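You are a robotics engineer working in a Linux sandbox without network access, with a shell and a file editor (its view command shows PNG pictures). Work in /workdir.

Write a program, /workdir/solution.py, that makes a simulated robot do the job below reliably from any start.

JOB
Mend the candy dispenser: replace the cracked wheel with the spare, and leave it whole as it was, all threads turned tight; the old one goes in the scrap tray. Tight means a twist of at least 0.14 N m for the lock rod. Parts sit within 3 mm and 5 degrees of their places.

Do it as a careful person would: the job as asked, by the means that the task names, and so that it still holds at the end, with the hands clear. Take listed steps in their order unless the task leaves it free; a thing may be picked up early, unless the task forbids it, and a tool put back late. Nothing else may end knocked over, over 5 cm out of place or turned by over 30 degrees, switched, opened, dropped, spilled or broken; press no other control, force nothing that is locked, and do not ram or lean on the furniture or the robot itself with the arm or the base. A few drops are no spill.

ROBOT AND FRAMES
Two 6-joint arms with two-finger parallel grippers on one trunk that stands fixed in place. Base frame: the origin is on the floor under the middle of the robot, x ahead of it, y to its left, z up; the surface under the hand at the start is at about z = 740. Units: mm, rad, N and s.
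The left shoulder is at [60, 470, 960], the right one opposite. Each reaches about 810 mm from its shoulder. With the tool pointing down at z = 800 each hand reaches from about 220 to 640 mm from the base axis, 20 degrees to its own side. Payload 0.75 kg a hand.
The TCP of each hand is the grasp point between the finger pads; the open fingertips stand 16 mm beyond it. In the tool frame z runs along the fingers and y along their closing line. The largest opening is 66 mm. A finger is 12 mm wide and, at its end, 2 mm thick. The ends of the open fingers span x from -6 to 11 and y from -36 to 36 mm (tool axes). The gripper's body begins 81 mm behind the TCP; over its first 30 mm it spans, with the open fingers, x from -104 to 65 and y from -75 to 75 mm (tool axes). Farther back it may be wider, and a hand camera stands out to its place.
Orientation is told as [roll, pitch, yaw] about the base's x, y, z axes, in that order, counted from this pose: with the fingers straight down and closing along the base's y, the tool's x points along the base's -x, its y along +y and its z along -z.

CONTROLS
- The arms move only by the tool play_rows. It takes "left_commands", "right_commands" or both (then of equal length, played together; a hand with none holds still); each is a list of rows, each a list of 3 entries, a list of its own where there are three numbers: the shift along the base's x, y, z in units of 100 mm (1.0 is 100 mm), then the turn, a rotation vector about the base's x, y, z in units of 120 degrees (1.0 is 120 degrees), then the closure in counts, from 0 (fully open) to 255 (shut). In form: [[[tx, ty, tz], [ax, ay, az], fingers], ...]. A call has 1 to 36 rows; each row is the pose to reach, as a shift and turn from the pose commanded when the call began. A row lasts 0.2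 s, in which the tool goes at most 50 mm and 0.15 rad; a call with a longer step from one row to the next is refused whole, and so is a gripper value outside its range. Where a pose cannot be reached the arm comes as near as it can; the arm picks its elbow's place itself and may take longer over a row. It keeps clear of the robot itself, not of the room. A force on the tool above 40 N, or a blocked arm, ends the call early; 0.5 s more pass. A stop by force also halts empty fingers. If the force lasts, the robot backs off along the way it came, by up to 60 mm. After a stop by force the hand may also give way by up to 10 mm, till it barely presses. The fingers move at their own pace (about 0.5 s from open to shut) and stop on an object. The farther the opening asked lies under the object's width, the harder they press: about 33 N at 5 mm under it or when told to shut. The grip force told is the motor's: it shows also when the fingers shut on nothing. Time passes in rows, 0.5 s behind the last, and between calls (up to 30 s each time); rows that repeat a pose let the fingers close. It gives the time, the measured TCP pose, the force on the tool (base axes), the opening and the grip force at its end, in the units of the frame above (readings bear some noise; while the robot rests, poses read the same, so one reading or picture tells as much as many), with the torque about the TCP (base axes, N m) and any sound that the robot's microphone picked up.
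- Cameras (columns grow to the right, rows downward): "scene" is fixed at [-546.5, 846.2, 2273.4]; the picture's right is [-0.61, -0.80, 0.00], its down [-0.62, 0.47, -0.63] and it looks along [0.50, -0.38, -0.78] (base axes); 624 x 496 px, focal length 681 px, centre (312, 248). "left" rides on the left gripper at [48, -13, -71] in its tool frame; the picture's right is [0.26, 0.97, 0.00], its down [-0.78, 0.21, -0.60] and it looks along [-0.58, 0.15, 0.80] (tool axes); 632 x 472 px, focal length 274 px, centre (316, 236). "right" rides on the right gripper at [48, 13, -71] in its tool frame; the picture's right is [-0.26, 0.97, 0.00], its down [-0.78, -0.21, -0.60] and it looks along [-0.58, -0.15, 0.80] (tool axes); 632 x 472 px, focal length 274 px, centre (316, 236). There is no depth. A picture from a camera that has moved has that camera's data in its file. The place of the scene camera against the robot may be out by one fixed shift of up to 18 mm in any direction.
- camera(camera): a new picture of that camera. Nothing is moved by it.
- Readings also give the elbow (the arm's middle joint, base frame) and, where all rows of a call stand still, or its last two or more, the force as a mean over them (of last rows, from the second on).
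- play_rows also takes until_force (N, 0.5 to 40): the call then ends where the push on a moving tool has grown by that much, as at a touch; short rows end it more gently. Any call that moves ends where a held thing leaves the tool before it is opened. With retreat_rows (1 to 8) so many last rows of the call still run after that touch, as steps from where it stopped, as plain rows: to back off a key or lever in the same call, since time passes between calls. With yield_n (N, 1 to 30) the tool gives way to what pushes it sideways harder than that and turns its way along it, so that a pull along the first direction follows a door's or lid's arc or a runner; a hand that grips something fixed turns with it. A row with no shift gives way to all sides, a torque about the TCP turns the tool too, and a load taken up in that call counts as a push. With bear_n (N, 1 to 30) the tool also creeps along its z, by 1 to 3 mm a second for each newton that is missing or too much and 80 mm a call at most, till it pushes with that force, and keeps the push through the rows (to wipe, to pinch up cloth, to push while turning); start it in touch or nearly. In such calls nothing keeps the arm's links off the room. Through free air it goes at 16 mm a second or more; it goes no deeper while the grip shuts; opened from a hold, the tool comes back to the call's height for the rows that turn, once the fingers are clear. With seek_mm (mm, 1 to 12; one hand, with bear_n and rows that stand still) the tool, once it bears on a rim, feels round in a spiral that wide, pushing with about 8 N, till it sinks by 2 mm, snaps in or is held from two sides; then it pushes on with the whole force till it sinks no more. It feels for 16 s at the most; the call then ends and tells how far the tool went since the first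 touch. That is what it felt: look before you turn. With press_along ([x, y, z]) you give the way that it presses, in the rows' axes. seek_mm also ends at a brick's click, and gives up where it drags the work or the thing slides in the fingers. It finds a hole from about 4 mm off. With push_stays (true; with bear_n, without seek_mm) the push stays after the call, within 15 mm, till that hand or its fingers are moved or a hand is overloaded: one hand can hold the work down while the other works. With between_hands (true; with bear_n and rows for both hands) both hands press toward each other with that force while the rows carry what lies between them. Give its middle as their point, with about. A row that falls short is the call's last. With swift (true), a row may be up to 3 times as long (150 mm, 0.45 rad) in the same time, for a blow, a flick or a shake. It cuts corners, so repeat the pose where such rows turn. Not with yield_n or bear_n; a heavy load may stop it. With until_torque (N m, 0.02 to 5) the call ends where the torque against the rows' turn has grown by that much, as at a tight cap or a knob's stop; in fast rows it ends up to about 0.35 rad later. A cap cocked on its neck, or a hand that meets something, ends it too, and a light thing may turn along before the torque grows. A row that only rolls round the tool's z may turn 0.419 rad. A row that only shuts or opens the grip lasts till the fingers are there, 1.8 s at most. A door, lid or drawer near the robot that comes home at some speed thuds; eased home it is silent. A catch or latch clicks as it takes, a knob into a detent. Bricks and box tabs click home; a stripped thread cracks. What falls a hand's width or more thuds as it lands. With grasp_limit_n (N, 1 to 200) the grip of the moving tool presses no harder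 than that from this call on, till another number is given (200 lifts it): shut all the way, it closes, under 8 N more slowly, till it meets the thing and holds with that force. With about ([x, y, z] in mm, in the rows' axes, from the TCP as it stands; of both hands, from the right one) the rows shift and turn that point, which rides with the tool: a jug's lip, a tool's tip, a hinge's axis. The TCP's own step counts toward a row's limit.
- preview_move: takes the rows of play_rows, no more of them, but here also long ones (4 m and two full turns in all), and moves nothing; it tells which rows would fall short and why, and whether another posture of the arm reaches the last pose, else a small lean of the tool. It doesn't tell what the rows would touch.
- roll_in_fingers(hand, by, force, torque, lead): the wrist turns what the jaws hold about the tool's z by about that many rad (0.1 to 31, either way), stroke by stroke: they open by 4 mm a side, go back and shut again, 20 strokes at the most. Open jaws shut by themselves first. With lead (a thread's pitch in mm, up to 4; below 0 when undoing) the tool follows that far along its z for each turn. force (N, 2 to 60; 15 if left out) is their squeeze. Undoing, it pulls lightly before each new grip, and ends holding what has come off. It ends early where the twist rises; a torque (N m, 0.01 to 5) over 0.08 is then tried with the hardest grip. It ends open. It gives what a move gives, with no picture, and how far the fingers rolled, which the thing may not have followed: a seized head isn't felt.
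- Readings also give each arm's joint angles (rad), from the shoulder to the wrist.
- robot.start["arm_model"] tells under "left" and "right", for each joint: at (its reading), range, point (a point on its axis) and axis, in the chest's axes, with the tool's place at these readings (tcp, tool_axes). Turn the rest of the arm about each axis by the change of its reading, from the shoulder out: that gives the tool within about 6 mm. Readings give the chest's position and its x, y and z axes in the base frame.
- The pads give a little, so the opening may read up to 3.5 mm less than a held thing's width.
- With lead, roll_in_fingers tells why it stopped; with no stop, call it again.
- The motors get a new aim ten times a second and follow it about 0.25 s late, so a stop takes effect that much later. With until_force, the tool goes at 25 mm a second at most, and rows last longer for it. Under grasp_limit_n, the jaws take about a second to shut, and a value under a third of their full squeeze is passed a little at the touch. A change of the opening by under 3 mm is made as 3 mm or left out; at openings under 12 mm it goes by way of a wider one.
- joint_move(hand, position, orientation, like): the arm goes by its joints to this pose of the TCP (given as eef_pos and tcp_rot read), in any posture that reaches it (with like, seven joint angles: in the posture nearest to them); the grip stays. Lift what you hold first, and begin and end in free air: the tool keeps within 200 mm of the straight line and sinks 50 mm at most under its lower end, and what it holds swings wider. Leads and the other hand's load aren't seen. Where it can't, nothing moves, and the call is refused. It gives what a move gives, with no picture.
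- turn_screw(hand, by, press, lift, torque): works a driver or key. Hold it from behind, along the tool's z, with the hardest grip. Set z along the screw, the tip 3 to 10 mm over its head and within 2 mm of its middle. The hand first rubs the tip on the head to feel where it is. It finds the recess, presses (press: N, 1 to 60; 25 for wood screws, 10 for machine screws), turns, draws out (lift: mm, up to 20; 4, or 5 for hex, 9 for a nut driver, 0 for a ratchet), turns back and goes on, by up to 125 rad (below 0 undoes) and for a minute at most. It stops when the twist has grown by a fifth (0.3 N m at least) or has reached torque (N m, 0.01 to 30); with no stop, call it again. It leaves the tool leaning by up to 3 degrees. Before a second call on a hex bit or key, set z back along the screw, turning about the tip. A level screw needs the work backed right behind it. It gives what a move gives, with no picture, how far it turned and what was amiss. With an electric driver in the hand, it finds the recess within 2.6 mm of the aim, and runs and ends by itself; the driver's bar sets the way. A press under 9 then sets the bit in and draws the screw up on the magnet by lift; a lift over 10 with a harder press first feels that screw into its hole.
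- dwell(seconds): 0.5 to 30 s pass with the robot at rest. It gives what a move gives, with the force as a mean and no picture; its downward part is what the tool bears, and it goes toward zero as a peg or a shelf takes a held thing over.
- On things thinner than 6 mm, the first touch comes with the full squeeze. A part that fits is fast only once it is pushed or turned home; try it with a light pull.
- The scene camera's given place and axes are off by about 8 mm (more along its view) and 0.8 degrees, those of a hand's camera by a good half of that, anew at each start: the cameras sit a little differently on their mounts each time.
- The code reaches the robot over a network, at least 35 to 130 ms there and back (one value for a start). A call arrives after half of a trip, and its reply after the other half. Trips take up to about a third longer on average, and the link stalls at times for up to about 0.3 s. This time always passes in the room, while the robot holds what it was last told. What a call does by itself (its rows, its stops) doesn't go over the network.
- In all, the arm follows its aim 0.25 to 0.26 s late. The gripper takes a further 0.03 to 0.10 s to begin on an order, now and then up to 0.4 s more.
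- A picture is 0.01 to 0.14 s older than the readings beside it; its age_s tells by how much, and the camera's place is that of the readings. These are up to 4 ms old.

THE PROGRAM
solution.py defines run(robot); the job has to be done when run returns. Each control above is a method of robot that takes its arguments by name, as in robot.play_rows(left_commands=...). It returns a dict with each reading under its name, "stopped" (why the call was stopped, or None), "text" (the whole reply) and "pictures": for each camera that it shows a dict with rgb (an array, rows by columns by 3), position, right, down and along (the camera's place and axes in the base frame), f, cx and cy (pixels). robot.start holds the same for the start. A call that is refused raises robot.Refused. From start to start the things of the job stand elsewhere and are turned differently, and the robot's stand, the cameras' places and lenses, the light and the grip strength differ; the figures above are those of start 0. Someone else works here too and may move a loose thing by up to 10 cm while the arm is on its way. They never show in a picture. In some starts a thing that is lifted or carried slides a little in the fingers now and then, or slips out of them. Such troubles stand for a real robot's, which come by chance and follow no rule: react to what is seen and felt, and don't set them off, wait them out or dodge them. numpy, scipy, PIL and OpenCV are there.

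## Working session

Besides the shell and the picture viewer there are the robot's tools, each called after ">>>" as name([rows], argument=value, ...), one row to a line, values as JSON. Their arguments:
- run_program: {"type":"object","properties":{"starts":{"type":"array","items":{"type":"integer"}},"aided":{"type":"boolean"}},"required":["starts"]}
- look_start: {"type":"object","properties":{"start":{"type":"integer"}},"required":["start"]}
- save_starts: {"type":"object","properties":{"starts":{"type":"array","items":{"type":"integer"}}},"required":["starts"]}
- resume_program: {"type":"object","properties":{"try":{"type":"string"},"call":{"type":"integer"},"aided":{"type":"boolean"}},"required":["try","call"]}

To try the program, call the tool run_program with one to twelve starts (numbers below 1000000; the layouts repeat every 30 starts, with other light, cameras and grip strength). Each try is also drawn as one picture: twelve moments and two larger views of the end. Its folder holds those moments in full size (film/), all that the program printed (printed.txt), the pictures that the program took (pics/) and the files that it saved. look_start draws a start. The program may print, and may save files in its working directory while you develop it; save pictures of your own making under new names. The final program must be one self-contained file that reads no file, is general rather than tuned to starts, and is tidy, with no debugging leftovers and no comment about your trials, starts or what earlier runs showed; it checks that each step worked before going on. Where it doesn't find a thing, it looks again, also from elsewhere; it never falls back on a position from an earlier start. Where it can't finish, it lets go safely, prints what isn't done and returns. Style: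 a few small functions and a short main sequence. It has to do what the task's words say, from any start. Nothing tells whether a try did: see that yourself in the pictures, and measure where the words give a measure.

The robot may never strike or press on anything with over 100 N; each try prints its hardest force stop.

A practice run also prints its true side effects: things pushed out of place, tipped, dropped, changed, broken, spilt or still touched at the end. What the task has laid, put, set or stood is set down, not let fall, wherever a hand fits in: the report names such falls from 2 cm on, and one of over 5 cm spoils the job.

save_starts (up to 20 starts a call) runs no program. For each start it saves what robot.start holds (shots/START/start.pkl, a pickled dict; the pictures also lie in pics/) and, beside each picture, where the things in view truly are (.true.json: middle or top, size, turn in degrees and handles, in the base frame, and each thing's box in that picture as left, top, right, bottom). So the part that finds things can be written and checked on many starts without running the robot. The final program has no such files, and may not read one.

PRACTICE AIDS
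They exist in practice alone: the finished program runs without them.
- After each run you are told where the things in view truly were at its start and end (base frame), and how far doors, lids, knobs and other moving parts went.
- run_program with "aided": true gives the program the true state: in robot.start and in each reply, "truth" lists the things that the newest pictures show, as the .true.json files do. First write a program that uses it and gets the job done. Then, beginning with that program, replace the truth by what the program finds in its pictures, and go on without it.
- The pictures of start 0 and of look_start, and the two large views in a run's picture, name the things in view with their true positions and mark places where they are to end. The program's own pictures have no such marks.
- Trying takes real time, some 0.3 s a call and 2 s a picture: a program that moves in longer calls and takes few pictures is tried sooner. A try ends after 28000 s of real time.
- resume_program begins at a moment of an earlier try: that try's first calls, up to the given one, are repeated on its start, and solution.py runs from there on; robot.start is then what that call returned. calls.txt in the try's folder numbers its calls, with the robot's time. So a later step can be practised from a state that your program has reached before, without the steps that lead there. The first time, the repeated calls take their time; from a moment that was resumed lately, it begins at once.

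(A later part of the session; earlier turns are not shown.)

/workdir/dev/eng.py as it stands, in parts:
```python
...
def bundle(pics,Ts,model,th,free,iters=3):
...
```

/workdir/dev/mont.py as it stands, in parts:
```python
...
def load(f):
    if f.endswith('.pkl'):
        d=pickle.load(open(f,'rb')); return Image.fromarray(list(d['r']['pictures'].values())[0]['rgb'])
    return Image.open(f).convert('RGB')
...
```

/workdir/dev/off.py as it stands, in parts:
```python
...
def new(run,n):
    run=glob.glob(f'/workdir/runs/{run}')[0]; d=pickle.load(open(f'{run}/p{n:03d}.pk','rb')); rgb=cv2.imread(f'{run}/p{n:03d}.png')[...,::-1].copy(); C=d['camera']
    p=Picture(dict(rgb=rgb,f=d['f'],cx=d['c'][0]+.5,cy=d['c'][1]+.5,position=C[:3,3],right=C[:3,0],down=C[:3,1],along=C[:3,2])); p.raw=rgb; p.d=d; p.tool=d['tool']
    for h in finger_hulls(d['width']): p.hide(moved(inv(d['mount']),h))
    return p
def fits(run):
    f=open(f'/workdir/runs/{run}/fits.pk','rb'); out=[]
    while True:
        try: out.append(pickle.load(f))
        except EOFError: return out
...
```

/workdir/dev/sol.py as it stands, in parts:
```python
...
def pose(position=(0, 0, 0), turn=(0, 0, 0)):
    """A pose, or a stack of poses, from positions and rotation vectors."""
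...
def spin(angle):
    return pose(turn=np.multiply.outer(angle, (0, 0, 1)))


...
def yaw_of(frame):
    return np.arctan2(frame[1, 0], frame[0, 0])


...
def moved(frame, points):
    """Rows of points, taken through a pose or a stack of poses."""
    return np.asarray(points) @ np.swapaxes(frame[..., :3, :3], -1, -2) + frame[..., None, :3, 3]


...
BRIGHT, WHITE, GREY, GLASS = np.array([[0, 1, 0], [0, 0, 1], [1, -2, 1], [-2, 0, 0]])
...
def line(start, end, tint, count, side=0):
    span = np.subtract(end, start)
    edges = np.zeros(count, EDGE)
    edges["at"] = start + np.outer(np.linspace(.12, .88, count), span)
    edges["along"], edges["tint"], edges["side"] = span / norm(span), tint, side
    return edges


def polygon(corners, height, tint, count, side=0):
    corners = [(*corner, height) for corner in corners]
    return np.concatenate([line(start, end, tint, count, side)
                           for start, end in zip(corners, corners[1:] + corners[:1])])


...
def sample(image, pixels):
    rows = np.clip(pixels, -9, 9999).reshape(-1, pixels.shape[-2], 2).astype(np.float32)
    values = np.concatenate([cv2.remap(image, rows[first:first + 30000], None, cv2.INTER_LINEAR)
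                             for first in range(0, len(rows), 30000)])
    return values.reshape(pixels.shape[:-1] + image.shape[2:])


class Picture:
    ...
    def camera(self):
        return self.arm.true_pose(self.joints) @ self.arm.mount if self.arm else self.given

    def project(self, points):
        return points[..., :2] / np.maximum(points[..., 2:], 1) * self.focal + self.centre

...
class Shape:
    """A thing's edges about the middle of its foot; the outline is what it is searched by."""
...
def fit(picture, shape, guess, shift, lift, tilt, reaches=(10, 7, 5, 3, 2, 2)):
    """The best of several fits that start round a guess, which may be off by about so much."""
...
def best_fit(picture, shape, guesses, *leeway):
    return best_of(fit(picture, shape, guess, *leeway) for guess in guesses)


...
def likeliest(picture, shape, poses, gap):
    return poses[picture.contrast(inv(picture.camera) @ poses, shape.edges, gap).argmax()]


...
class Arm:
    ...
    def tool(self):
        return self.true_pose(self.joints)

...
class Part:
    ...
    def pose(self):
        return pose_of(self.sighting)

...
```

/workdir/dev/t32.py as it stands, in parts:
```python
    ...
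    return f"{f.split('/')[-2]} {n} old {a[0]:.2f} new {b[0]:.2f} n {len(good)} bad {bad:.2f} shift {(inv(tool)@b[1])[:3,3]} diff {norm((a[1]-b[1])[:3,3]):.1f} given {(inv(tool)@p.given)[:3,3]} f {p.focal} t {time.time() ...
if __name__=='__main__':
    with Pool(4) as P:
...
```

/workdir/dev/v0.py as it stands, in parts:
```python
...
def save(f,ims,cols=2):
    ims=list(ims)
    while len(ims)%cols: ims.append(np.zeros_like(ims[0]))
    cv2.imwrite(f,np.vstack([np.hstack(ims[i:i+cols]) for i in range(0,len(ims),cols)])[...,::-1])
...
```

```bash
cd /workdir; awk '$1>=118 && $1<=232' runs/055_start78/log.txt | cut -c1-150 | grep -v " fit .*(0\.[0-5]"
```

```text
118  225.9    PIC 18 left [450.4 151.5 954.1][-0.  0.]y-45.1 err [ 0.2 -0.   2.9  0.2  2.4] 1.0
118  225.9     fit DISC_BRIGHT (0.95 [412.3 116.6 833.7][0.3 0. ]y-84.7) d [ 0.3 -0.1 -0.3] c0.97
118  225.9     fit DISC_BRIGHT (0.95 [412.3 116.6 833.7][0.3 0. ]y-84.7) d [ 0.3 -0.1 -0.3] c0.97
118  225.9     fit SEATED_GLOBE (0.75 [412.5 117.3 833.7][-0.1  0.1]y0.0) d [ 0.2  0.7 -0.3] c0.30
118  225.9     fit SEATED_GLOBE (0.75 [412.5 117.3 833.7][-0.1  0.1]y0.0) d [ 0.2  0.7 -0.3] c0.30
119  227.4    jaws 23.2 23.0 [450.2 151.2 954. ][-0.1 -0. ]y-45.1 F9
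120  229.8    go 6 [449.9 150.8 924.2][-0.1  0.1]y-45.1 miss [-0.2 -0.1  1. ] F5
121  231.2    jaws 0 2.9 [449.4 150.6 924.2][-0.1  0.1]y-45.2 F5
121  231.2   set_down  left [320. 360. 740.][0. 0.]y-0.0 
122  237.3    go 23 [357.  394.8 889.5][0.  0.2]y-45.1 miss [ 0.   1.6 -1. ] F5
123  237.3    PIC 19 left [357.  394.8 889.5][0.  0.2]y-45.1 err [ 0.2 -0.   2.9  0.2  2.4] 1.0
123  237.3     fit GLOBE (0.82 [322.1 360.8 798.9][-0.2 -0. ]y0.1) d [ 1.8 -0.7 -0. ] c0.26
124  240.6    go 11 [355.5 393.6 840.2][-0.1 -0.1]y-45.1 miss [ 0.3 -0.3 -0.3] F5
125  242.6    go 5 [355.7 393.5 830.4][ 0.1 -0.2]y-45.6 miss [ 0.5 -0.4  3.9] F16
126  243.9    jaws 23.2 23.0 [354.6 393.6 828.2][-0.3 -0.1]y-45.5 F5
127  245.8    go 5 [354.6 393.3 858.3][-0.9  0.3]y-45.2 miss [-0.2 -0.4 -0.4] F8
127  245.8  set_aside  brush disc 
127  245.8   locate  left brush disc 
128  250.8    go 19 [394.1 134.4 963.9][0.1 0. ]y-45.0 miss [-0.6  0.1  0.9] F15
129  252.2    jaws 66.0 65.7 [393.5 134.7 962.7][0. 0.]y-45.0 F13
130  252.9    jump left [393.7 134.6 962.7][0.1 0. ]y-45.0 miss [-0.9  0.3 -0.3] 
131  252.9    PIC 20 left [393.7 134.6 962.7][0.1 0. ]y-45.0 err [ 0.2 -0.   2.9  0.2  2.4] 1.0
131  252.9     fit DISC_BRIGHT (0.91 [412.3 116.9 833.6][ 0.2 -0.1]y-84.7) d [-0.1  0.3 -0.4] c0.99
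131  252.9     fit DISC_BRIGHT (0.91 [412.3 116.9 833.6][ 0.2 -0.1]y-84.7) d [-0.1  0.3 -0.4] c0.99
131  252.9   plan  left brush disc <1350> <1350> 
131  252.9   plan -> ([ 2.8  1.1 22. ][0. 0.]y22.5 [460. 320. 740.][0. 0.]y-114.8)
131  252.9   pick  left brush disc [ 2.8  1.1 22. ][0. 0.]y22.5 
132  256.4    go 11 [413.7 113.9 887.3][-0.2  0. ]y-62.5 miss [-0.3 -0.3 -0.3] F5
133  256.4    PIC 21 left [413.7 113.9 887.3][-0.2  0. ]y-62.5 err [ 0.1 -0.   3.   0.2  2.4] 1.0
133  256.4     fit DISC_BRIGHT (0.96 [412.5 116.8 833.4][ 0.1 -0. ]y-84.8) d [ 0.1 -0.1 -0.6] c0.96
133  256.4     fit DISC_BRIGHT (0.96 [412.5 116.8 833.4][ 0.1 -0. ]y-84.8) d [ 0.1 -0.1 -0.6] c0.96
134  257.8    jaws 41.3 41.8 [413.4 114.3 887.6][-0.2  0. ]y-62.5 F3
135  260.2    go 6 [413.5 114.7 856.1][-0.1  0. ]y-62.3 miss [-0.2  0.1  0.5] F4
136  261.5    jaws 0 21.5 [413.4 114.7 856.2][-0.1  0. ]y-62.3 F1
136  261.5   set_down  left [460. 320. 740.][0. 0.]y-114.8 
137  267.3    go 22 [459.6 315.9 821. ][0. 0.]y-92.4 miss [-0.1 -1.4 -1.6] F4
138  267.3    PIC 22 left [459.6 315.9 821. ][0. 0.]y-92.4 err [0.  0.2 3.  0.1 2.4] 1.0
138  267.3     fit DISC_GREY (0.91 [459.7 318.7 798.6][-0.1  0. ]y-114.7) d [-0.2  0.1  0.2] c0.71
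139  270.5    go 11 [458.9 317.1 772.1][-0.2 -0.2]y-92.5 miss [-1.  -0.  -0.3] F3
140  272.5    go 5 [460.2 316.5 762.1][-0.1 -0.2]y-92.6 miss [ 0.3 -0.7  3.7] F15
141  273.8    jaws 41.3 41.4 [459.7 316.6 759.8][-0.2 -0.1]y-92.6 F4
142  275.8    go 5 [460.3 316.  791.7][-0.1 -0.1]y-92.4 miss [ 0.4 -0.6 -0.2] F7
142  275.8  scrap  cracked wheel 
142  275.8   set_aside  cracked wheel {'taker': <<run_path>.Arm object at 0x7f3b17872350>}
142  275.8    locate  left cracked wheel 
143  281.4     go 22 [395.6 136.1 940.6][ 0.2 -0.1]y-45.4 miss [ 1.1  1.2 -0.4] F15
144  282.7     jaws 66.0 65.9 [395.4 135.8 940.7][ 0.2 -0.1]y-45.4 F6
145  283.4     jump left [394.1 136.  940.6][-0.   0.1]y-45.1 miss [-0.4  1.1 -0.4] 
146  283.4     PIC 23 left [394.1 136.  940.6][-0.   0.1]y-45.1 err [0.  0.2 3.  0.1 2.4] 1.0
146  283.4      fit BASE (0.95 [412.9 116.8 739.5][-0.2  0.1]y-84.8) d [ 0.6 -0.4 -0.5] c0.93
146  283.4      fit WHEEL_BRIGHT (0.73 [412.2 117.1 809.8][-0.   0.1]y35.0) d [-0.2  0.2 -0.2] c0.60
146  283.4    plan  left cracked wheel <279> <279> 
146  283.4    plan -> ([ 1.1 -2.8 26. ][ 0. -0.]y-67.5 [280.  20. 740.][0. 0.]y5.0)
146  283.4    pick  left cracked wheel [ 1.1 -2.8 26. ][ 0. -0.]y-67.5 
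147  287.0     go 10 [414.3 116.2 868.2][ 0.1 -0.1]y-32.3 miss [-0.4  0.7  0.4] F5
148  287.0     PIC 24 left [414.3 116.2 868.2][ 0.1 -0.1]y-32.3 err [0.  0.2 3.  0.1 2.4] 1.3
148  287.0      fit BASE (0.99 [412.1 117.4 740.2][ 0.1 -0.1]y-84.8) d [-0.3  0.5  0.2] c0.86
148  287.0      fit WHEEL_BRIGHT (0.80 [412.  117.4 809.8][-0. -0.]y34.9) d [-0.2  0.1 -0.2] c0.64
148  287.0      fit WHEEL_BRIGHT (0.80 [412.  117.4 809.8][-0. -0.]y34.9) d [-0.2  0.1 -0.2] c0.64
149  288.5     jaws 41.3 41.0 [414.2 116.2 868.3][ 0.1 -0.1]y-32.3 F4
150  291.1     go 7 [414.4 115.6 836. ][0.2 0. ]y-32.3 miss [-0.1 -0.1  0.3] F6
151  292.4     jaws 0 22.6 [414.3 115.7 836.1][0.1 0.1]y-32.3 F6
151  292.4    set_down  left [280.  20. 740.][0. 0.]y5.0 
152  298.4     go 23 [279.7  16.2 826.5][0.2 0.2]y-62.6 miss [-1.5 -1.3  0.1] F5
153  298.4     PIC 25 left [279.7  16.2 826.5][0.2 0.2]y-62.6 err [0.  0.2 3.  0.1 2.4] 1.3
153  298.4      fit WHEEL_BROWN (0.88 [278.6  18.7 800.2][-0.1 -0.3]y3.8) d [-0.1 -0.1  0.1] c0.87
154  301.7     go 11 [280.3  17.3 776.1][ 0.2 -0.1]y-61.5 miss [-1.  -0.4 -0.1] F4
155  303.6     go 5 [280.5  17.1 765.5][ 0.1 -0. ]y-61.5 miss [-0.8 -0.5  3.3] F9
156  305.0     jaws 41.3 41.6 [280.1  18.1 763.6][-0.   0.2]y-61.5 F3
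157  307.1     go 5 [280.6  17.5 797. ][0.2 0.1]y-61.5 miss [ 0.5 -0.4  1.4] F8
157  307.1   locate  right scrap tray 
159  316.6    go 37 [ 229.   470.4 1069.5][-0.2 -0.1]y0.1 miss [-1.   0.4 -0.5] F9
160  323.1    go 25 [ 368.7 -217.7  874.8][-0. -0.]y39.9 miss [-1.2  0.2  1.8] F6
161  323.1    PIC 26 right [ 368.7 -217.7  874.8][-0. -0.]y39.9 err [ 0.  -0.4  3.2 -1.9 -4.4] 1.3
161  323.1     fit TRAY (1.00 [ 387.3 -202.3  739.1][0.5 0.1]y-85.2) d [-2.1  0.  -0.9] c1.00
161  323.1     fit TRAY (0.66 [ 397.9 -210.5  743.3][ 0.6 -0.2]y4.8) d [ 8.5 -8.2  3.3] c0.96
161  323.1     fit TRAY (1.00 [ 387.3 -202.3  739.1][0.4 0.1]y-85.2) d [-2.1  0.  -0.9] c1.00
161  323.1   fetch  right cracked wheel <24> 
161  323.1    plan  right cracked wheel <24> 
161  323.1    plan -> ([ 1.4 -3.5 25.8][-12.4  29.9]y112.5 [ 388.8 -201.8  744. ][0. 0.]y35.1)
161  323.1    locate  right cracked wheel 
162  327.9     go 16 [269.5  -3.2 950.5][-0.1  0. ]y65.6 miss [ 0.5  0.1 -0.5] F20
163  327.9     PIC 27 right [269.5  -3.2 950.5][-0.1  0. ]y65.6 err [-0.1 -0.5  3.  -2.1 -4.7] 1.0
163  327.9      fit WHEEL_BROWN (0.84 [274.1  16.1 742.8][-0.  1.]y4.7) d [-0.1  1.6  2.8] c0.91
163  327.9      fit WHEEL_BROWN (0.67 [274.2  16.1 743. ][-0.1  0.8]y88.4) d [-0.   1.6  3. ] c0.91
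163  327.9      fit WHEEL_BROWN (0.84 [274.1  16.1 742.8][-0.  1.]y4.7) d [-0.1  1.6  2.8] c0.91
163  327.9    plan  right cracked wheel <24> 
163  327.9    plan -> ([ 0.1 -0.4 26.4][-6.5 15.6]y112.5 [ 388.8 -201.8  744. ][0. 0.]y-69.9)
163  327.9    pick  right cracked wheel [ 0.1 -0.4 26.4][-6.5 15.6]y112.5 
164  333.8     go 21 [282.2   9.5 800.3][-7.6 14.2]y116.8 miss [ 3.2 -0.4  1.4] F6
165  333.8     PIC 28 right [282.2   9.5 800.3][-7.6 14.2]y116.8 err [ 0.1 -0.4  3.  -2.5 -4.9] 2.3
165  333.8     TROUBLE the cracked wheel is no longer where it was
165  333.8  recover  the cracked wheel is no longer where it was 
166  335.4   jaws 66.0 65.9 [281.7   9.6 800.1][-7.6 14.2]y116.8 F6
167  337.6   go 5 [287.3  -0.6 837.7][-7.9 14.2]y116.7 miss [ 0.3 -0.3 -0.8] F17
167  337.6  scrap  cracked wheel 
167  337.6   locate  right scrap tray 
168  343.6    go 15 [ 370.  -217.   872.5][ 0.1 -0.3]y39.4 miss [-0.  -0.2 -0.5] F14
169  343.6    PIC 29 right [ 370.  -217.   872.5][ 0.1 -0.3]y39.4 err [ 0.1 -0.4  3.  -2.5 -4.9] 2.3
169  343.6     fit TRAY (1.00 [ 389.5 -200.7  739.3][-0.  -0.2]y-84.8) d [-5.  -4.7 -0.7] c1.00
169  343.6     fit TRAY (0.62 [ 400.1 -208.8  744. ][-0.  -0.3]y5.2) d [  5.7 -12.8   4. ] c0.94
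169  343.6     fit TRAY (1.00 [ 389.5 -200.7  739.3][-0.  -0.2]y-84.8) d [-5.  -4.7 -0.7] c1.00
169  343.6   fetch  right cracked wheel <24> 
169  343.6    plan  right cracked wheel <24> 
169  343.6    plan -> ([ 0.1 -0.4 26.4][-6.5 15.6]y112.5 [ 389.3 -201.2  744. ][0. 0.]y-69.8)
169  343.6    locate  right cracked wheel 
170  348.3     go 16 [263.7  -5.1 950.8][-0.2 -0. ]y66.7 miss [-0.9  0.7 -0.2] F21
171  348.3     PIC 30 right [263.7  -5.1 950.8][-0.2 -0. ]y66.7 err [ 0.2 -0.4  3.  -2.4 -4.8] 2.9
171  348.3      fit WHEEL_BROWN (0.91 [261.7  75.1 740.3][-0.4  0.5]y6.0) d [2.  3.  0.3] c0.92
171  348.3      fit WHEEL_BROWN (0.67 [261.7  75.  740.4][-0.4  0.5]y84.7) d [2.  2.9 0.4] c0.92
171  348.3      fit WHEEL_BROWN (0.91 [261.7  75.1 740.3][-0.4  0.5]y6.0) d [2.  3.  0.3] c0.92
172  350.5     go 5 [253.   51.9 951.8][ 0.  -0.1]y69.6 miss [ 0.3 -0.2  0.8] F28
173  350.5     PIC 31 right [253.   51.9 951.8][ 0.  -0.1]y69.6 err [ 0.2 -0.4  3.  -2.5 -4.9] 3.1
173  350.5      fit WHEEL_BROWN (0.87 [260.6  75.  740.9][-0.1  1. ]y5.7) d [-0.7 -0.5  0.9] c0.91
173  350.5      fit WHEEL_BROWN (0.68 [260.6  75.  741.1][-0.1  0.7]y89.4) d [-0.7 -0.6  1.1] c0.91
173  350.5      fit WHEEL_BROWN (0.86 [260.6  75.  741. ][-0.1  0.9]y5.6) d [-0.7 -0.5  1. ] c0.91
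173  350.5    plan  right cracked wheel <24> 
173  350.5    plan -> ([ 1.4 -3.5 25.8][-12.4  29.9]y112.5 [ 389.3 -201.2  744. ][0. 0.]y20.2)
173  350.5    pick  right cracked wheel [ 1.4 -3.5 25.8][-12.4  29.9]y112.5 
174  356.6     go 22 [272.   56.9 793.6][-15.1  27.7]y118.3 miss [ 1.1 -0.7  0.6] F5
175  356.6     PIC 32 right [272.   56.9 793.6][-15.1  27.7]y118.3 err [ 0.3 -0.3  3.1 -2.7 -5. ] 3.8
175  356.6      fit WHEEL_BROWN (0.66 [259.5  77.6 738.4][-0.2  0.4]y88.4) d [-1.1  1.6 -1.6] c0.63
175  356.6      fit WHEEL_BROWN (0.90 [259.4  77.6 738.4][-0.1  0.4]y126.0) d [-1.1  1.7 -1.6] c0.63
175  356.6      fit WHEEL_BROWN (0.88 [259.4  77.7 738.4][-0.1  0.3]y6.0) d [-1.1  1.7 -1.6] c0.63
176  358.1     jaws 41.3 41.0 [271.5  57.4 794.4][-15.3  27.8]y118.5 F5
177  364.5     go 26 [229.    3.2 801.3][-15.7 -23.9]y-121.2 miss [-31.9 -78.7  35.9] F17
178  367.2     go 9 [227.2  -4.3 801.3][-16.1 -26.1]y-120.8 miss [-38.1 -93.4  23.5] F30
179  371.4     go 15 [228.4   0.8 797.7][-15.4 -24.6]y-120.8 miss [-32.5 -81.1  32.3] F32
180  374.1     go 9 [228.6  -1.1 805. ][-15.9 -25. ]y-121.4 miss [-36.7 -90.2  27.2] F12
181  378.3     go 15 [228.4   1.7 800.5][-15.4 -24.7]y-120.8 miss [-32.4 -80.2  35. ] F29
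182  381.2     go 9 [228.1  -2.6 800.9][-16.  -25.4]y-121.1 miss [-37.2 -91.7  23.1] F5
183  385.2     go 15 [229.8   4.  804.8][-15.2 -24. ]y-121.0 miss [-31.1 -77.9  39.4] F12
184  388.1     go 9 [229.4  -3.3 803.9][-15.7 -25.6]y-120.9 miss [-35.9 -92.5  26.1] F8
185  392.1     go 15 [227.4   2.4 802.1][-15.4 -24.3]y-120.8 miss [-33.5 -79.5  36.6] F9
186  395.1     go 9 [228.5  -1.4 803. ][-16.  -25.3]y-121.2 miss [-36.8 -90.6  25.2] F3
187  399.2     go 15 [228.    1.7 800.5][-15.5 -24.7]y-120.6 miss [-32.9 -80.2  35.1] F6
188  401.9     go 9 [228.9  -2.1 804.3][-15.7 -25.3]y-121.1 miss [-36.4 -91.2  26.5] F6
189  406.1     go 15 [228.7   2.8 799.7][-15.6 -24.2]y-121.3 miss [-32.2 -79.1  34.3] F29
190  409.0     go 9 [229.4  -2.6 804. ][-15.7 -25.3]y-121.1 miss [-35.9 -91.7  26.1] F7
191  413.2     go 15 [228.7   3.2 799.7][-15.6 -24.3]y-120.9 miss [-32.1 -78.7  34.3] F28
192  414.5     jaws 0 0.0 [228.7   3.5 799.4][-15.5 -24.1]y-121.0 F12
193  416.1     jaws 41.3 41.2 [228.6   3.7 799.5][-15.6 -24. ]y-121.1 F5
194  418.2     go 5 [231.1   1.3 825.8][-15.5 -24.1]y-120.7 miss [ -6.3 -15.9  -1.3] F23
194  418.2     TROUBLE the fingers missed the cracked wheel
194  418.2  recover  the fingers missed the cracked wheel 
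195  419.6   jaws 61.2 61.4 [231.    0.9 824.9][-15.5 -24.1]y-120.8 F19
196  421.7   go 5 [231.8  -3.5 857.9][-15.5 -24.5]y-120.7 miss [-10.  -21.2  -1.6] F20
196  421.7  scrap  cracked wheel 
196  421.7   locate  right scrap tray 
198  436.1    go 40 [ 373.2 -214.7  875.9][0.7 0.3]y39.1 miss [3.6 0.8 2.9] F4
199  437.4    jaws 66.0 65.9 [ 373.6 -214.5  875.5][0.8 0.4]y39.2 F9
200  438.1    jump right [ 371.6 -215.9  873.8][0.6 0.2]y39.3 miss [ 2.  -0.4  0.8] 
201  438.1    PIC 33 right [ 371.6 -215.9  873.8][0.6 0.2]y39.3 err [-0.  -0.4  3.3 -2.4 -5.1] 1.7
201  438.1     fit TRAY (1.00 [ 388.7 -200.   739.9][ 0.1 -0.1]y-84.6) d [-5.2 -5.2 -0.1] c1.00
201  438.1     fit TRAY (1.00 [ 388.7 -200.   739.9][ 0.1 -0.1]y-84.6) d [-5.2 -5.2 -0.1] c1.00
201  438.1   fetch  right cracked wheel <24> 
201  438.1    plan  right cracked wheel <24> 
201  438.1    plan -> ([ 3.  0. 26.][0. 0.]y0.0 [ 388.8 -200.1  744. ][0. 0.]y80.4)
201  438.1    locate  right cracked wheel 
202  443.5     go 19 [249.1  55.1 949.4][-0.2 -0.1]y70.3 miss [-1.5  0.  -1.6] F30
203  443.5     PIC 34 right [249.1  55.1 949.4][-0.2 -0.1]y70.3 err [-0.  -0.4  3.2 -2.4 -5.1] 1.6
203  443.5      fit WHEEL_BROWN (0.84 [259.3  76.1 742. ][0.  0.8]y126.2) d [ 0.2 -2.4  2. ] c0.91
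203  443.5      fit WHEEL_BROWN (0.66 [259.3  76.1 742.1][-0.2  0.7]y-151.2) d [ 0.2 -2.5  2.1] c0.91
203  443.5      fit WHEEL_BROWN (0.84 [259.2  76.1 741.9][0.1 0.8]y126.3) d [ 0.2 -2.4  1.9] c0.91
203  443.5    plan  right cracked wheel <24> 
203  443.5    plan -> ([ 3.  0. 26.][0. 0.]y0.0 [ 388.8 -200.1  744. ][0. 0.]y35.4)
203  443.5    pick  right cracked wheel [ 3.  0. 26.][0. 0.]y0.0 
204  449.1     go 20 [256.8  81.7 802. ][ 0.1 -0.2]y126.2 miss [-0.6  1.5  2.4] F9
205  449.1     PIC 35 right [256.8  81.7 802. ][ 0.1 -0.2]y126.2 err [ 0.1 -0.3  3.3 -2.6 -5. ] 2.5
205  449.1      fit WHEEL_BROWN (0.90 [259.   77.2 738.9][-0.3 -0. ]y126.4) d [-0.1  0.2 -1.1] c0.86
205  449.1      fit WHEEL_BROWN (0.60 [259.   77.2 738.8][-0.3  0. ]y176.5) d [-0.1  0.2 -1.2] c0.85
205  449.1      fit WHEEL_BROWN (0.91 [259.   77.2 738.9][-0.3 -0. ]y126.4) d [-0.1  0.2 -1.1] c0.86
206  450.6     jaws 41.3 41.0 [256.2  81.  802. ][ 0.1 -0.2]y126.4 F7
207  453.2     go 7 [256.2  80.1 766.1][ 0.1 -0. ]y126.3 miss [-0.5  0.8  0.6] F4
208  454.5     jaws 0 22.0 [256.   79.9 765.9][ 0.1 -0. ]y126.3 F10
208  454.5   fetch -> [ 388.8 -200.1  744. ][0. 0.]y35.4
208  454.5   set_down  right [ 387.8 -200.3  744. ][0. 0.]y35.4 
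210  465.6    go 33 [ 392.8 -197.8  830.3][0.1 0.5]y34.9 miss [ 2.   0.  -0.2] F6
211  465.6    PIC 36 right [ 392.8 -197.8  830.3][0.1 0.5]y34.9 err [-0.2 -0.1  3.3 -2.7 -5.1] 2.2
211  465.6     fit WHEEL_BROWN (0.76 [ 389.7 -199.9  803.6][-0.6 -0.5]y35.3) d [-0.1  0.2 -0.1] c0.79
212  468.9    go 11 [ 391.1 -196.7  781. ][-0.2  0.1]y35.0 miss [0.  1.3 0.4] F6
213  470.9    go 5 [ 391.8 -196.7  771.2][-0.1  0.1]y35.1 miss [0.8 1.3 4.6] F14
214  472.2    jaws 41.3 41.0 [ 392.7 -195.9  771.2][0.2 0.3]y34.9 F8
215  474.3    go 5 [ 393.5 -194.3  805.6][1.  1.1]y35.0 miss [1.  1.8 2.4] F11
215  474.3   locate  right scrap tray 
216  477.3    go 9 [ 369.8 -214.8  874.4][0.4 0.1]y39.3 miss [1.4 1.4 1.4] F14
217  478.7    jaws 66.0 65.9 [ 369.9 -214.6  874.1][0.5 0.1]y39.5 F4
218  479.4    jump right [ 369.4 -215.   873.8][0.4 0.1]y39.5 miss [1.  1.1 0.8] 
219  479.4    PIC 37 right [ 369.4 -215.   873.8][0.4 0.1]y39.5 err [-0.2 -0.1  3.3 -2.7 -5.1] 2.2
219  479.4     fit TRAY (1.00 [ 387.6 -200.2  739.8][ 0.1 -0.3]y-84.7) d [-5.2  0.1 -0.2] c0.99
219  479.4     fit TRAY (0.65 [ 376.6 -210.8  742.2][-0.4 -0.1]y5.3) d [-16.2 -10.5   2.2] c0.91
219  479.4     fit TRAY (1.00 [ 387.6 -200.2  739.8][ 0.1 -0.3]y-84.7) d [-5.2  0.1 -0.2] c0.99
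219  479.4   locate  right cracked wheel 
220  479.4    PIC 38 right [ 369.7 -214.9  873.9][0.4 0.1]y39.6 err [-0.1 -0.1  3.3 -2.6 -5.1] 2.2
220  479.4     fit WHEEL_BROWN (0.88 [ 388.5 -198.7  745.8][-0.3  0.1]y34.2) d [-0.5  0.1  1.8] c0.83
220  479.4     fit WHEEL_BROWN (0.63 [ 388.4 -198.7  745.7][0.  0.1]y116.5) d [-0.6  0.1  1.7] c0.82
220  479.4     fit WHEEL_BROWN (0.88 [ 388.5 -198.7  745.8][-0.3  0.1]y34.1) d [-0.5  0.1  1.8] c0.83
220  479.4  put_back  spare wheel 
220  479.4   locate  left dispenser 
221  486.5    go 25 [ 229.3 -468.7 1070. ][0.4 0. ]y0.5 miss [-0.7  1.3  0. ] F11
222  493.3    go 26 [394.7 135.4 921.9][0.2 0.1]y-45.1 miss [ 0.1  0.4 -0.1] F5
223  494.6    jaws 66.0 65.7 [395.1 134.9 921.6][ 0.3 -0.1]y-45.2 F8
224  495.3    jump left [394.  135.3 921.8][-0.   0.1]y-45.1 miss [-0.6  0.3 -0.2] 
225  495.3    PIC 39 left [394.  135.3 921.8][-0.   0.1]y-45.1 err [0.  0.2 3.  0.1 2.4] 1.3
225  495.3     fit BASE (0.97 [409.5 121.3 739.7][-0.2 -0. ]y-84.8) d [-2.7 -1.  -0.3] c0.93
225  495.3   fetch  left spare wheel <3> 
225  495.3    plan  left spare wheel <3> 
225  495.3    plan -> ([ 2.8  1.1 26. ][0. 0.]y22.5 [409.1 121.2 810. ][0. 0.]y-85.1)
225  495.3    locate  left spare wheel 
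226  499.4     go 13 [343.3 -13.7 870.6][-0.1 -0.1]y-59.5 miss [ 0.3  0.4 -0.4] F5
227  499.4     PIC 40 left [343.3 -13.7 870.6][-0.1 -0.1]y-59.5 err [0.  0.1 3.  0.2 2.4] 1.2
227  499.4      fit WHEEL_WHITE (0.84 [360.6 -36.7 739.1][-0.1  0.1]y-46.9) d [-0.  -0.9 -0.9] c0.91
227  499.4      fit WHEEL_WHITE (0.62 [360.7 -36.9 738.7][-0.2  0.2]y33.8) d [ 0.1 -1.1 -1.3] c0.90
227  499.4      fit WHEEL_WHITE (0.84 [360.6 -36.7 739.1][-0.1  0.1]y-46.9) d [-0.  -0.9 -0.9] c0.91
227  499.4    plan  left spare wheel <3> 
227  499.4    plan -> ([-2.8 -1.1 26. ][-0. -0.]y-157.5 [409.1 121.2 810. ][0. 0.]y154.9)
227  499.4    pick  left spare wheel [-2.8 -1.1 26. ][-0. -0.]y-157.5 
228  506.4     go 28 [357.3 -35.3 795.9][0.  0.1]y155.6 miss [-0.2 -0.3 -1.4] F5
229  506.4     PIC 41 left [357.3 -35.3 795.9][0.  0.1]y155.6 err [-0.1  0.2  3.   0.3  2.5] 0.4
229  506.4      fit WHEEL_WHITE (0.89 [360.2 -36.3 739.7][ 0.4 -0.2]y-47.4) d [-0.2  0.  -0.3] c0.80
229  506.4      fit WHEEL_WHITE (0.65 [360.2 -36.3 739.7][ 0.3 -0.2]y31.2) d [-0.2  0.  -0.3] c0.78
229  506.4      fit WHEEL_WHITE (0.89 [360.2 -36.3 739.7][ 0.4 -0.2]y-47.3) d [-0.2  0.  -0.3] c0.80
230  507.9     jaws 41.3 41.6 [356.8 -34.4 793.3][0.  0.2]y155.5 F9
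231  510.2     go 6 [358.3 -36.5 767.5][ 0.3 -0.1]y155.6 miss [ 0.6 -1.4  1.6] F19
232  512.0     go 3 [357.1 -36.7 781.3][-0.2  0.2]y155.2 miss [-0.7 -1.5  0.4] F6
```

```bash
cd /workdir
cd dev; python3 - <<'E'
import cv2,numpy as np
a=[cv2.imread(f'/workdir/runs/{r}/p{n:03d}.png') for r,n in (('055_start78',23),('055_start78',39))]
cv2.imwrite('/workdir/m.png',np.hstack(a))
E
grep -h "TRUE" ../runs/049_start33/log.txt | head -12; python3 - <<'E'
import json,glob
for s in range(30):
    f=glob.glob(f'/workdir/shots/{s}/pics/*scene*.true.json')[0]; d=json.load(open(f))
    d=d if isinstance(d,list) else d.get('things',d)
    if s==0: print(json.dumps(d)[:1500])
    break
E
```

```text
  1    1.5  TRUE candy dispenser base [ 261.  113.  802. -143.    0.]
  1    1.5  TRUE spare [461.  97. 751. 143.   0.]
  1    1.5  TRUE brush disc [ 267.  105.  843. -143.    0.]
  1    1.5  TRUE candy dispenser globe [ 267.  105.  876. -143.    0.]
  1    1.5  TRUE candy dispenser lid [ 267.  105.  926. -143.    0.]
  1    1.5  TRUE lock rod [ 267.  105.  908. -143.    0.]
  1    1.5  TRUE cracked wheel [ 267.  105.  821. -143.    0.]
  1    1.5  TRUE scrap tray [ 298. -206.  753.  -79.    0.]
 15   32.6   TRUE leaflet [721. 215. 873. -93.   0.]
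 37   77.7   TRUE lock rod [ 267.  105.  908. -109.    0.]
 38   80.7   TRUE candy dispenser base [ 260.  113.  802. -143.    0.]
 38   80.7   TRUE lock rod [267. 105. 909. 126.   0.]
[{"name": "candy dispenser base", "centre": [297.0, 203.0, 802.0], "size": [132.0, 153.0, 124.0], "yaw": -29.0, "tilt": 0, "foot_top_z": [740.0, 864.0], "box": [295, 260, 347, 311]}, {"name": "spare", "centre": [267.0, -77.0, 751.0], "size": [78.0, 78.0, 22.0], "yaw": 164.0, "tilt": 0, "foot_top_z": [740.0, 762.0], "box": [388, 237, 415, 260]}, {"name": "brush disc", "centre": [302.0, 212.0, 843.0], "size": [92.0, 92.0, 18.0], "yaw": -29.0, "tilt": 0, "foot_top_z": [834.0, 852.0], "box": [305, 263, 331, 285]}, {"name": "candy dispenser globe", "centre": [302.0, 212.0, 876.0], "size": [126.0, 126.0, 84.0], "yaw": -29.0, "tilt": 0, "foot_top_z": [834.0, 918.0], "box": [307, 251, 338, 285]}, {"name": "candy dispenser lid", "centre": [302.0, 212.0, 926.0], "size": [110.0, 110.0, 28.0], "yaw": -29.0, "tilt": 0, "foot_top_z": [912.0, 940.0], "box": [296, 233, 335, 268]}, {"name": "lock rod", "centre": [302.0, 212.0, 908.0], "size": [34.0, 34.0, 100.0], "yaw": -29.0, "tilt": 0, "foot_top_z": [858.0, 958.0], "box": [307, 236, 320, 250]}, {"name": "cracked wheel", "centre": [302.0, 212.0, 821.0], "size": [78.0, 78.0, 22.0], "yaw": -29.0, "tilt": 0, "foot_top_z": [810.0, 832.0]}, {"name": "scrap tray", "top": [462.0, -177.0, 744.0], "size": [128.0, 108.0], "yaw": -106.0}, {"name": "leaflet", "centre": [561.0, 453.0, 873.0], "size": [420.0, 193.0, 265.0], "yaw": -74.0, "tilt": 0, "foot_top_z": [740.0, 1005.0], "box": [94, 153, 262, 341]}, {"name": "scrap tray", "centre": [462.0, -177.0,
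```

View /workdir/m.png

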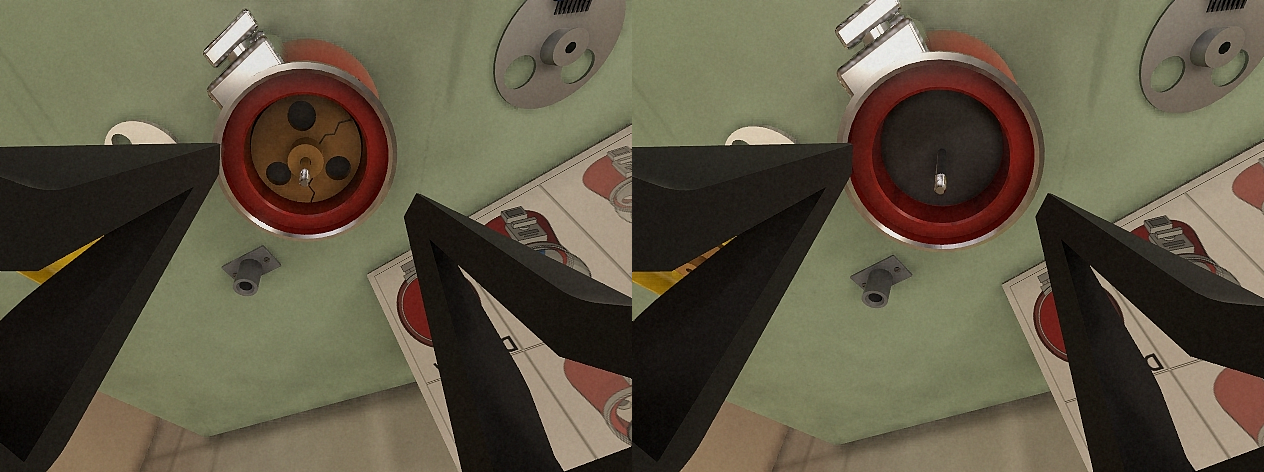

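```bash
cd /workdir/dev; cat > nose.py <<'E'
from off import *
import os
def cases(*pre):
    out=[]
    for run in sorted(os.listdir('/workdir/runs')):
        if not any(run.startswith(a) for a in pre) or not os.path.exists(f'/workdir/runs/{run}/fits.pk'): continue
        best={}
        for n,name,g,w,s,a in fits(run):
            if name=='BASE' and s>.85 and a[1]==4 and s>best.get(n,(0,))[0]: best[n]=(s,w)
        for n,(s,w) in best.items():
            p=new(run,n); W=p.camera@w
            if p.tool[2,3]<900: continue
            t=p.d['truth'].get('candy dispenser base')
            if t is not None: W=W@spin(np.radians(t[3])-yaw_of(W))
            out.append((run,n,p,W))
    return out
def rect(p,W,h,k=4):
    x,y=np.meshgrid(np.arange(-45,45,1/k),np.arange(-100,-40,1/k)); P=np.stack([x,y,0*x+h],-1)
    return np.uint8(sample(np.float32(p.raw),p.project(moved(inv(p.camera)@W,P))))
if __name__=='__main__':
    C=cases('049'); print(len(C)); seen=set(); ims=[]
    for run,n,p,W in C:
        if p.tool[2,3]>930 or run in seen: continue
        seen.add(run); im=rect(p,W,75); e=(inv(W)@p.camera)[:3,3]
        cv2.putText(im,f'{run[9:]} {e.round()}',(3,232),0,.5,(0,255,255)); ims.append(im)
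    save('/workdir/m.png',ims,4)
E
python3 nose.py; python3 - <<'E'
import json,glob,numpy as np
o=[]
for s in range(30):
    d=json.load(open(glob.glob(f'/workdir/shots/{s}/pics/*scene*.true.json')[0])); b=[t for t in d if 'base' in t['name']][0]
    a=np.degrees(np.arctan2(b['centre'][1]-470,b['centre'][0]-60)); o.append(round((b['yaw']-90-a+180)%360-180))
print(sorted(o))
E
```

```text
44Traceback (most recent call last):
  File "<stdin>", line 4, in <module>
TypeError: string indices must be integers, not 'str'
```

View /workdir/m.png

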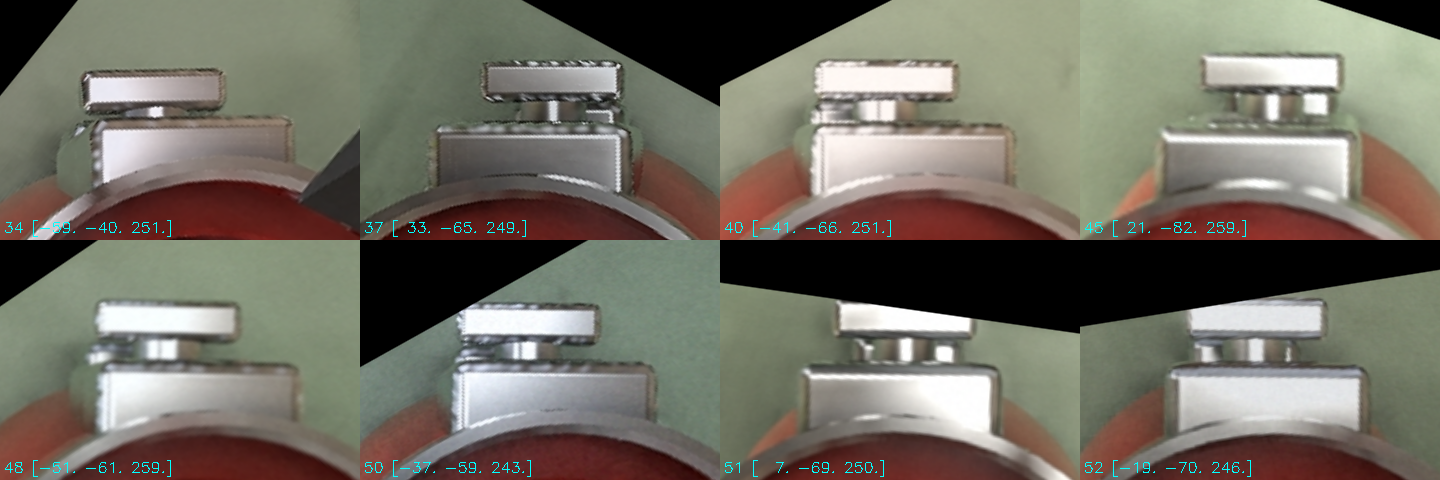

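```bash
cd /workdir/dev; cat > nose2.py <<'E'
from nose import *
C=[c for c in cases('049','044')]
def model(t):
    w,f,h=t['w'],t['f'],t['h']
    return Shape(np.r_[line((-w,-53,h),(-w,f,h),BRIGHT,10),line((-w,f,h),(w,f,h),BRIGHT,20),line((w,f,h),(w,-53,h),BRIGHT,10)],solids=((57.7,101,104),),period=2*pi)
th=bundle([c[2] for c in C],[c[3] for c in C],model,dict(w=21.3,f=-66.5,h=85),['w','f','h'],[.2,.2,.3,.002,.002,.01])
def model2(t):
    w,f,h=t['w'],t['f'],t['h']
    return Shape(polygon([(-w,f),(w,f),(w,t['b']),(-w,t['b'])],h,BRIGHT,10),period=2*pi)
th2=bundle([c[2] for c in C],[c[3] for c in C],model2,dict(w=19,f=-84,b=-77,h=48),['w','f','b','h'],[.2,.2,.3,.002,.002,.01],iters=8)
E
python3 nose2.py
```

```text
{'w': '21.17+-0.01', 'f': '-66.40+-0.01', 'h': '84.88+-0.10'} med 0.18
{'w': '18.02+-0.01', 'f': '-85.39+-0.02', 'b': '-78.36+-0.01', 'h': '56.18+-0.12'} med 0.21
```

```bash
cd /workdir/dev; cat > nose3.py <<'E'
from nose import *
C=cases('049','044','052','055')
BOX=Shape(polygon([(-21.2,-66.4),(21.2,-66.4),(21.2,-45),(-21.2,-45)],85,BRIGHT,20),solids=((57.7,101,104),),period=2*pi)
BOX3=Shape(np.r_[line((-21.2,-53,85),(-21.2,-66.4,85),BRIGHT,10),line((-21.2,-66.4,85),(21.2,-66.4,85),BRIGHT,20),line((21.2,-66.4,85),(21.2,-53,85),BRIGHT,10)],period=2*pi)
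rng=np.random.default_rng(0)
for B in (BOX,BOX3):
  R=[]
  for run,n,p,W in C:
    W0=pose((*moved(W,[[0,0,101.3]])[0][:2],740))@spin(yaw_of(W))
    g=likeliest(p,B,W0@spin(rng.uniform(-.3,.3)+np.linspace(-.5,.5,61)),1.5)
    s,f=fit(p,B,g,.2,.3,.002,(3,2,2)); R.append((s,np.degrees(yaw_of(inv(W0)@f)),np.degrees(yaw_of(inv(W0)@g))))
    if s<.75 or abs(R[-1][1])>1.5: print(run,n,np.array(R[-1]))
  R=np.array(R); print(len(R),np.percentile(R,[0,5,50,95,100],axis=0).T)
E
python3 nose3.py
```

```text
044_start36 32 [  0.71   1.82 -12.21]
044_start36 40 [  0.69   0.22 -12.11]Traceback (most recent call last):
  File "/workdir/dev/nose3.py", line 11, in <module>
    s,f=fit(p,B,g,.2,.3,.002,(3,2,2)); R.append((s,np.degrees(yaw_of(inv(W0)@f)),np.degrees(yaw_of(inv(W0)@g))))
        ~~~^^^^^^^^^^^^^^^^^^^^^^^^^^
  File "/workdir/dev/sol.py", line 256, in fit
    best = best_of([best, fit_from(picture, shape, guess, spread, change, reaches)])
                          ~~~~~~~~^^^^^^^^^^^^^^^^^^^^^^^^^^^^^^^^^^^^^^^^^^^^^^^^
  File "/workdir/dev/sol.py", line 232, in fit_from
    edges = edges[picture.shows(picture.project(moved(seen, edges["at"])))]
                  ~~~~~~~~~~~~~^^^^^^^^^^^^^^^^^^^^^^^^^^^^^^^^^^^^^^^^^^^
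  File "/workdir/dev/sol.py", line 152, in shows
    return sample(self.clear, pixels) > .5
           ~~~~~~^^^^^^^^^^^^^^^^^^^^
  File "/workdir/dev/sol.py", line 126, in sample
    rows = np.clip(pixels, -9, 9999).reshape(-1, pixels.shape[-2], 2).astype(np.float32)
           ~~~~~~~~~~~~~~~~~~~~~~~~~~~~~~~~~^^^^^^^^^^^^^^^^^^^^^^^^^
ValueError: cannot reshape array of size 0 into shape (0,2)
```

```bash
cd /workdir/dev; cat > nose3.py <<'E'
from nose import *
import time
C=cases('049','044','052','055')
BOX3=Shape(np.r_[line((-21.2,-53,85),(-21.2,-66.4,85),BRIGHT,15),line((-21.2,-66.4,85),(21.2,-66.4,85),BRIGHT,15),line((21.2,-66.4,85),(21.2,-53,85),BRIGHT,15)],period=2*pi)
rng=np.random.default_rng(0)
for B in (BOX3,):
  R=[];t=time.time()
  for run,n,p,W in C:
    W0=pose((*moved(W,[[0,0,101.3]])[0][:2],740))@spin(yaw_of(W))
    g=W0@spin(rng.uniform(-.3,.3)+np.array([0,-.3,.3]))
    s,f=best_fit(p,B,g,.2,.3,.002); s2,_=best_fit(p,B,g@spin(1.3),.2,.3,.002); R.append((s,np.degrees(yaw_of(inv(W0)@f)),s2))
    if s<.8 or abs(R[-1][1])>1.5 or s2>.68: print(run,n,np.array(R[-1]))
  R=np.array(R); print(len(R),np.percentile(R,[0,5,50,95,100],axis=0).T,time.time()-t)
E
python3 nose3.py
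```

```text
044_start36 32 [ 0.78 -0.29  0.5 ]
044_start36 40 [0.78 0.21 0.42]
044_start38 26 [ 0.78 -1.75  0.53]
044_start38 35 [ 0.59 -1.68  0.48]
044_start38 42 [ 0.72 -1.74  0.6 ]
044_start38 43 [ 0.64 -1.45  0.42]
044_start41 45 [ 1.   -1.62  0.11]
044_start46 23 [0.93 1.78 0.33]
044_start46 32 [0.91 1.77 0.36]
044_start46 40 [ 0.73 -0.2   0.43]
044_start59 23 [ 0.67 -1.7   0.38]
044_start59 32 [ 0.62 -1.98  0.34]
044_start59 42 [ 0.67 -1.82  0.36]
044_start59 43 [ 0.6  -1.42  0.38]
049_start48 32 [0.98 1.61 0.29]
049_start48 39 [0.98 1.87 0.51]
049_start48 40 [0.98 1.99 0.31]
049_start49 23 [1.   1.61 0.62]
049_start49 42 [1.   1.58 0.52]
049_start49 43 [1.   1.56 0.52]
049_start53 23 [ 0.64 -2.19  0.47]
052_start61 23 [ 0.67 -0.11  0.56]
052_start61 39 [ 0.67 -0.06  0.46]
052_start61 40 [ 0.62 -1.67  0.54]
052_start62 23 [0.69 0.35 0.45]
052_start64 44 [0.73 0.4  0.38]
052_start67 23 [ 0.58 -0.33  0.12]
052_start67 32 [ 0.6  -0.33  0.16]
052_start67 42 [ 0.71 -0.26  0.13]
052_start67 43 [ 0.56 -0.36  0.16]
052_start68 23 [ 0.58 -1.29  0.56]
052_start68 32 [ 0.59 -1.4   0.42]
052_start68 39 [ 0.6  41.98  0.38]
052_start68 40 [ 0.59 -1.25  0.44]
052_start70 43 [ 0.64 -0.48  0.72]
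052_start70 44 [0.64 1.09 0.59]
052_start72 40 [ 0.69 -0.37  0.58]
052_start72 49 [ 0.69 -0.1   0.66]
052_start72 56 [ 0.67 -0.27  0.64]
052_start72 57 [ 0.74 -0.21  0.76]
055_start60 23 [ 0.37 19.46  0.49]
055_start60 32 [ 0.49 -2.3   0.47]
055_start60 39 [ 0.4  39.37  0.51]
055_start60 40 [0.41 8.55 0.53]
055_start60 45 [ 0.38 39.46  0.42]
055_start60 50 [ 0.32 17.88  0.42]
055_start60 55 [0.43 0.58 0.47]
055_start60 60 [ 0.38 36.25  0.49]
055_start60 65 [ 0.47 39.98  0.53]
055_start60 70 [0.39 0.65 0.47]
055_start60 75 [ 0.41 -2.25  0.56]
055_start60 80 [ 0.42 39.37  0.53]
055_start60 85 [ 0.31 16.14  0.47]
055_start62 23 [0.73 0.42 0.47]
055_start62 42 [0.69 0.38 0.45]
055_start62 43 [0.67 0.53 0.27]
055_start73 42 [0.78 0.88 0.59]
055_start76 23 [ 0.64 -1.86  0.47]
055_start76 43 [ 0.67 -1.95  0.42]
055_start77 23 [0.49 0.08 0.62]
055_start77 32 [0.51 0.03 0.56]
055_start77 39 [0.49 0.05 0.63]
055_start77 40 [0.44 0.28 0.38]
055_start78 39 [ 1.   -5.26  0.46]
055_start78 46 [ 0.96 -5.13  0.56]
055_start78 47 [ 0.96 -5.08  0.35]
192 [[ 0.31  0.43  0.98  1.    1.  ]
 [-5.26 -1.78  0.16  4.94 41.98]
 [ 0.07  0.12  0.41  0.6   0.76]] 34.298789262771606
```

```bash
cd /workdir/dev; cat > nose4.py <<'E'
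from nose import *
C=cases('055_start60','055_start77','052_start68','052_start67','044_start38','044_start59','052_start70','052_start72')
seen=set(); ims=[]
for run,n,p,W in C:
    if p.tool[2,3]>930 or run in seen: continue
    seen.add(run); im=rect(p,W,85); e=(inv(W)@p.camera)[:3,3]
    cv2.putText(im,f'{run[9:]} {e.round()}',(3,232),0,.5,(0,255,255)); ims.append(im)
save('/workdir/m.png',ims,4)
E
python3 nose4.py
```

```text
(no output)
```

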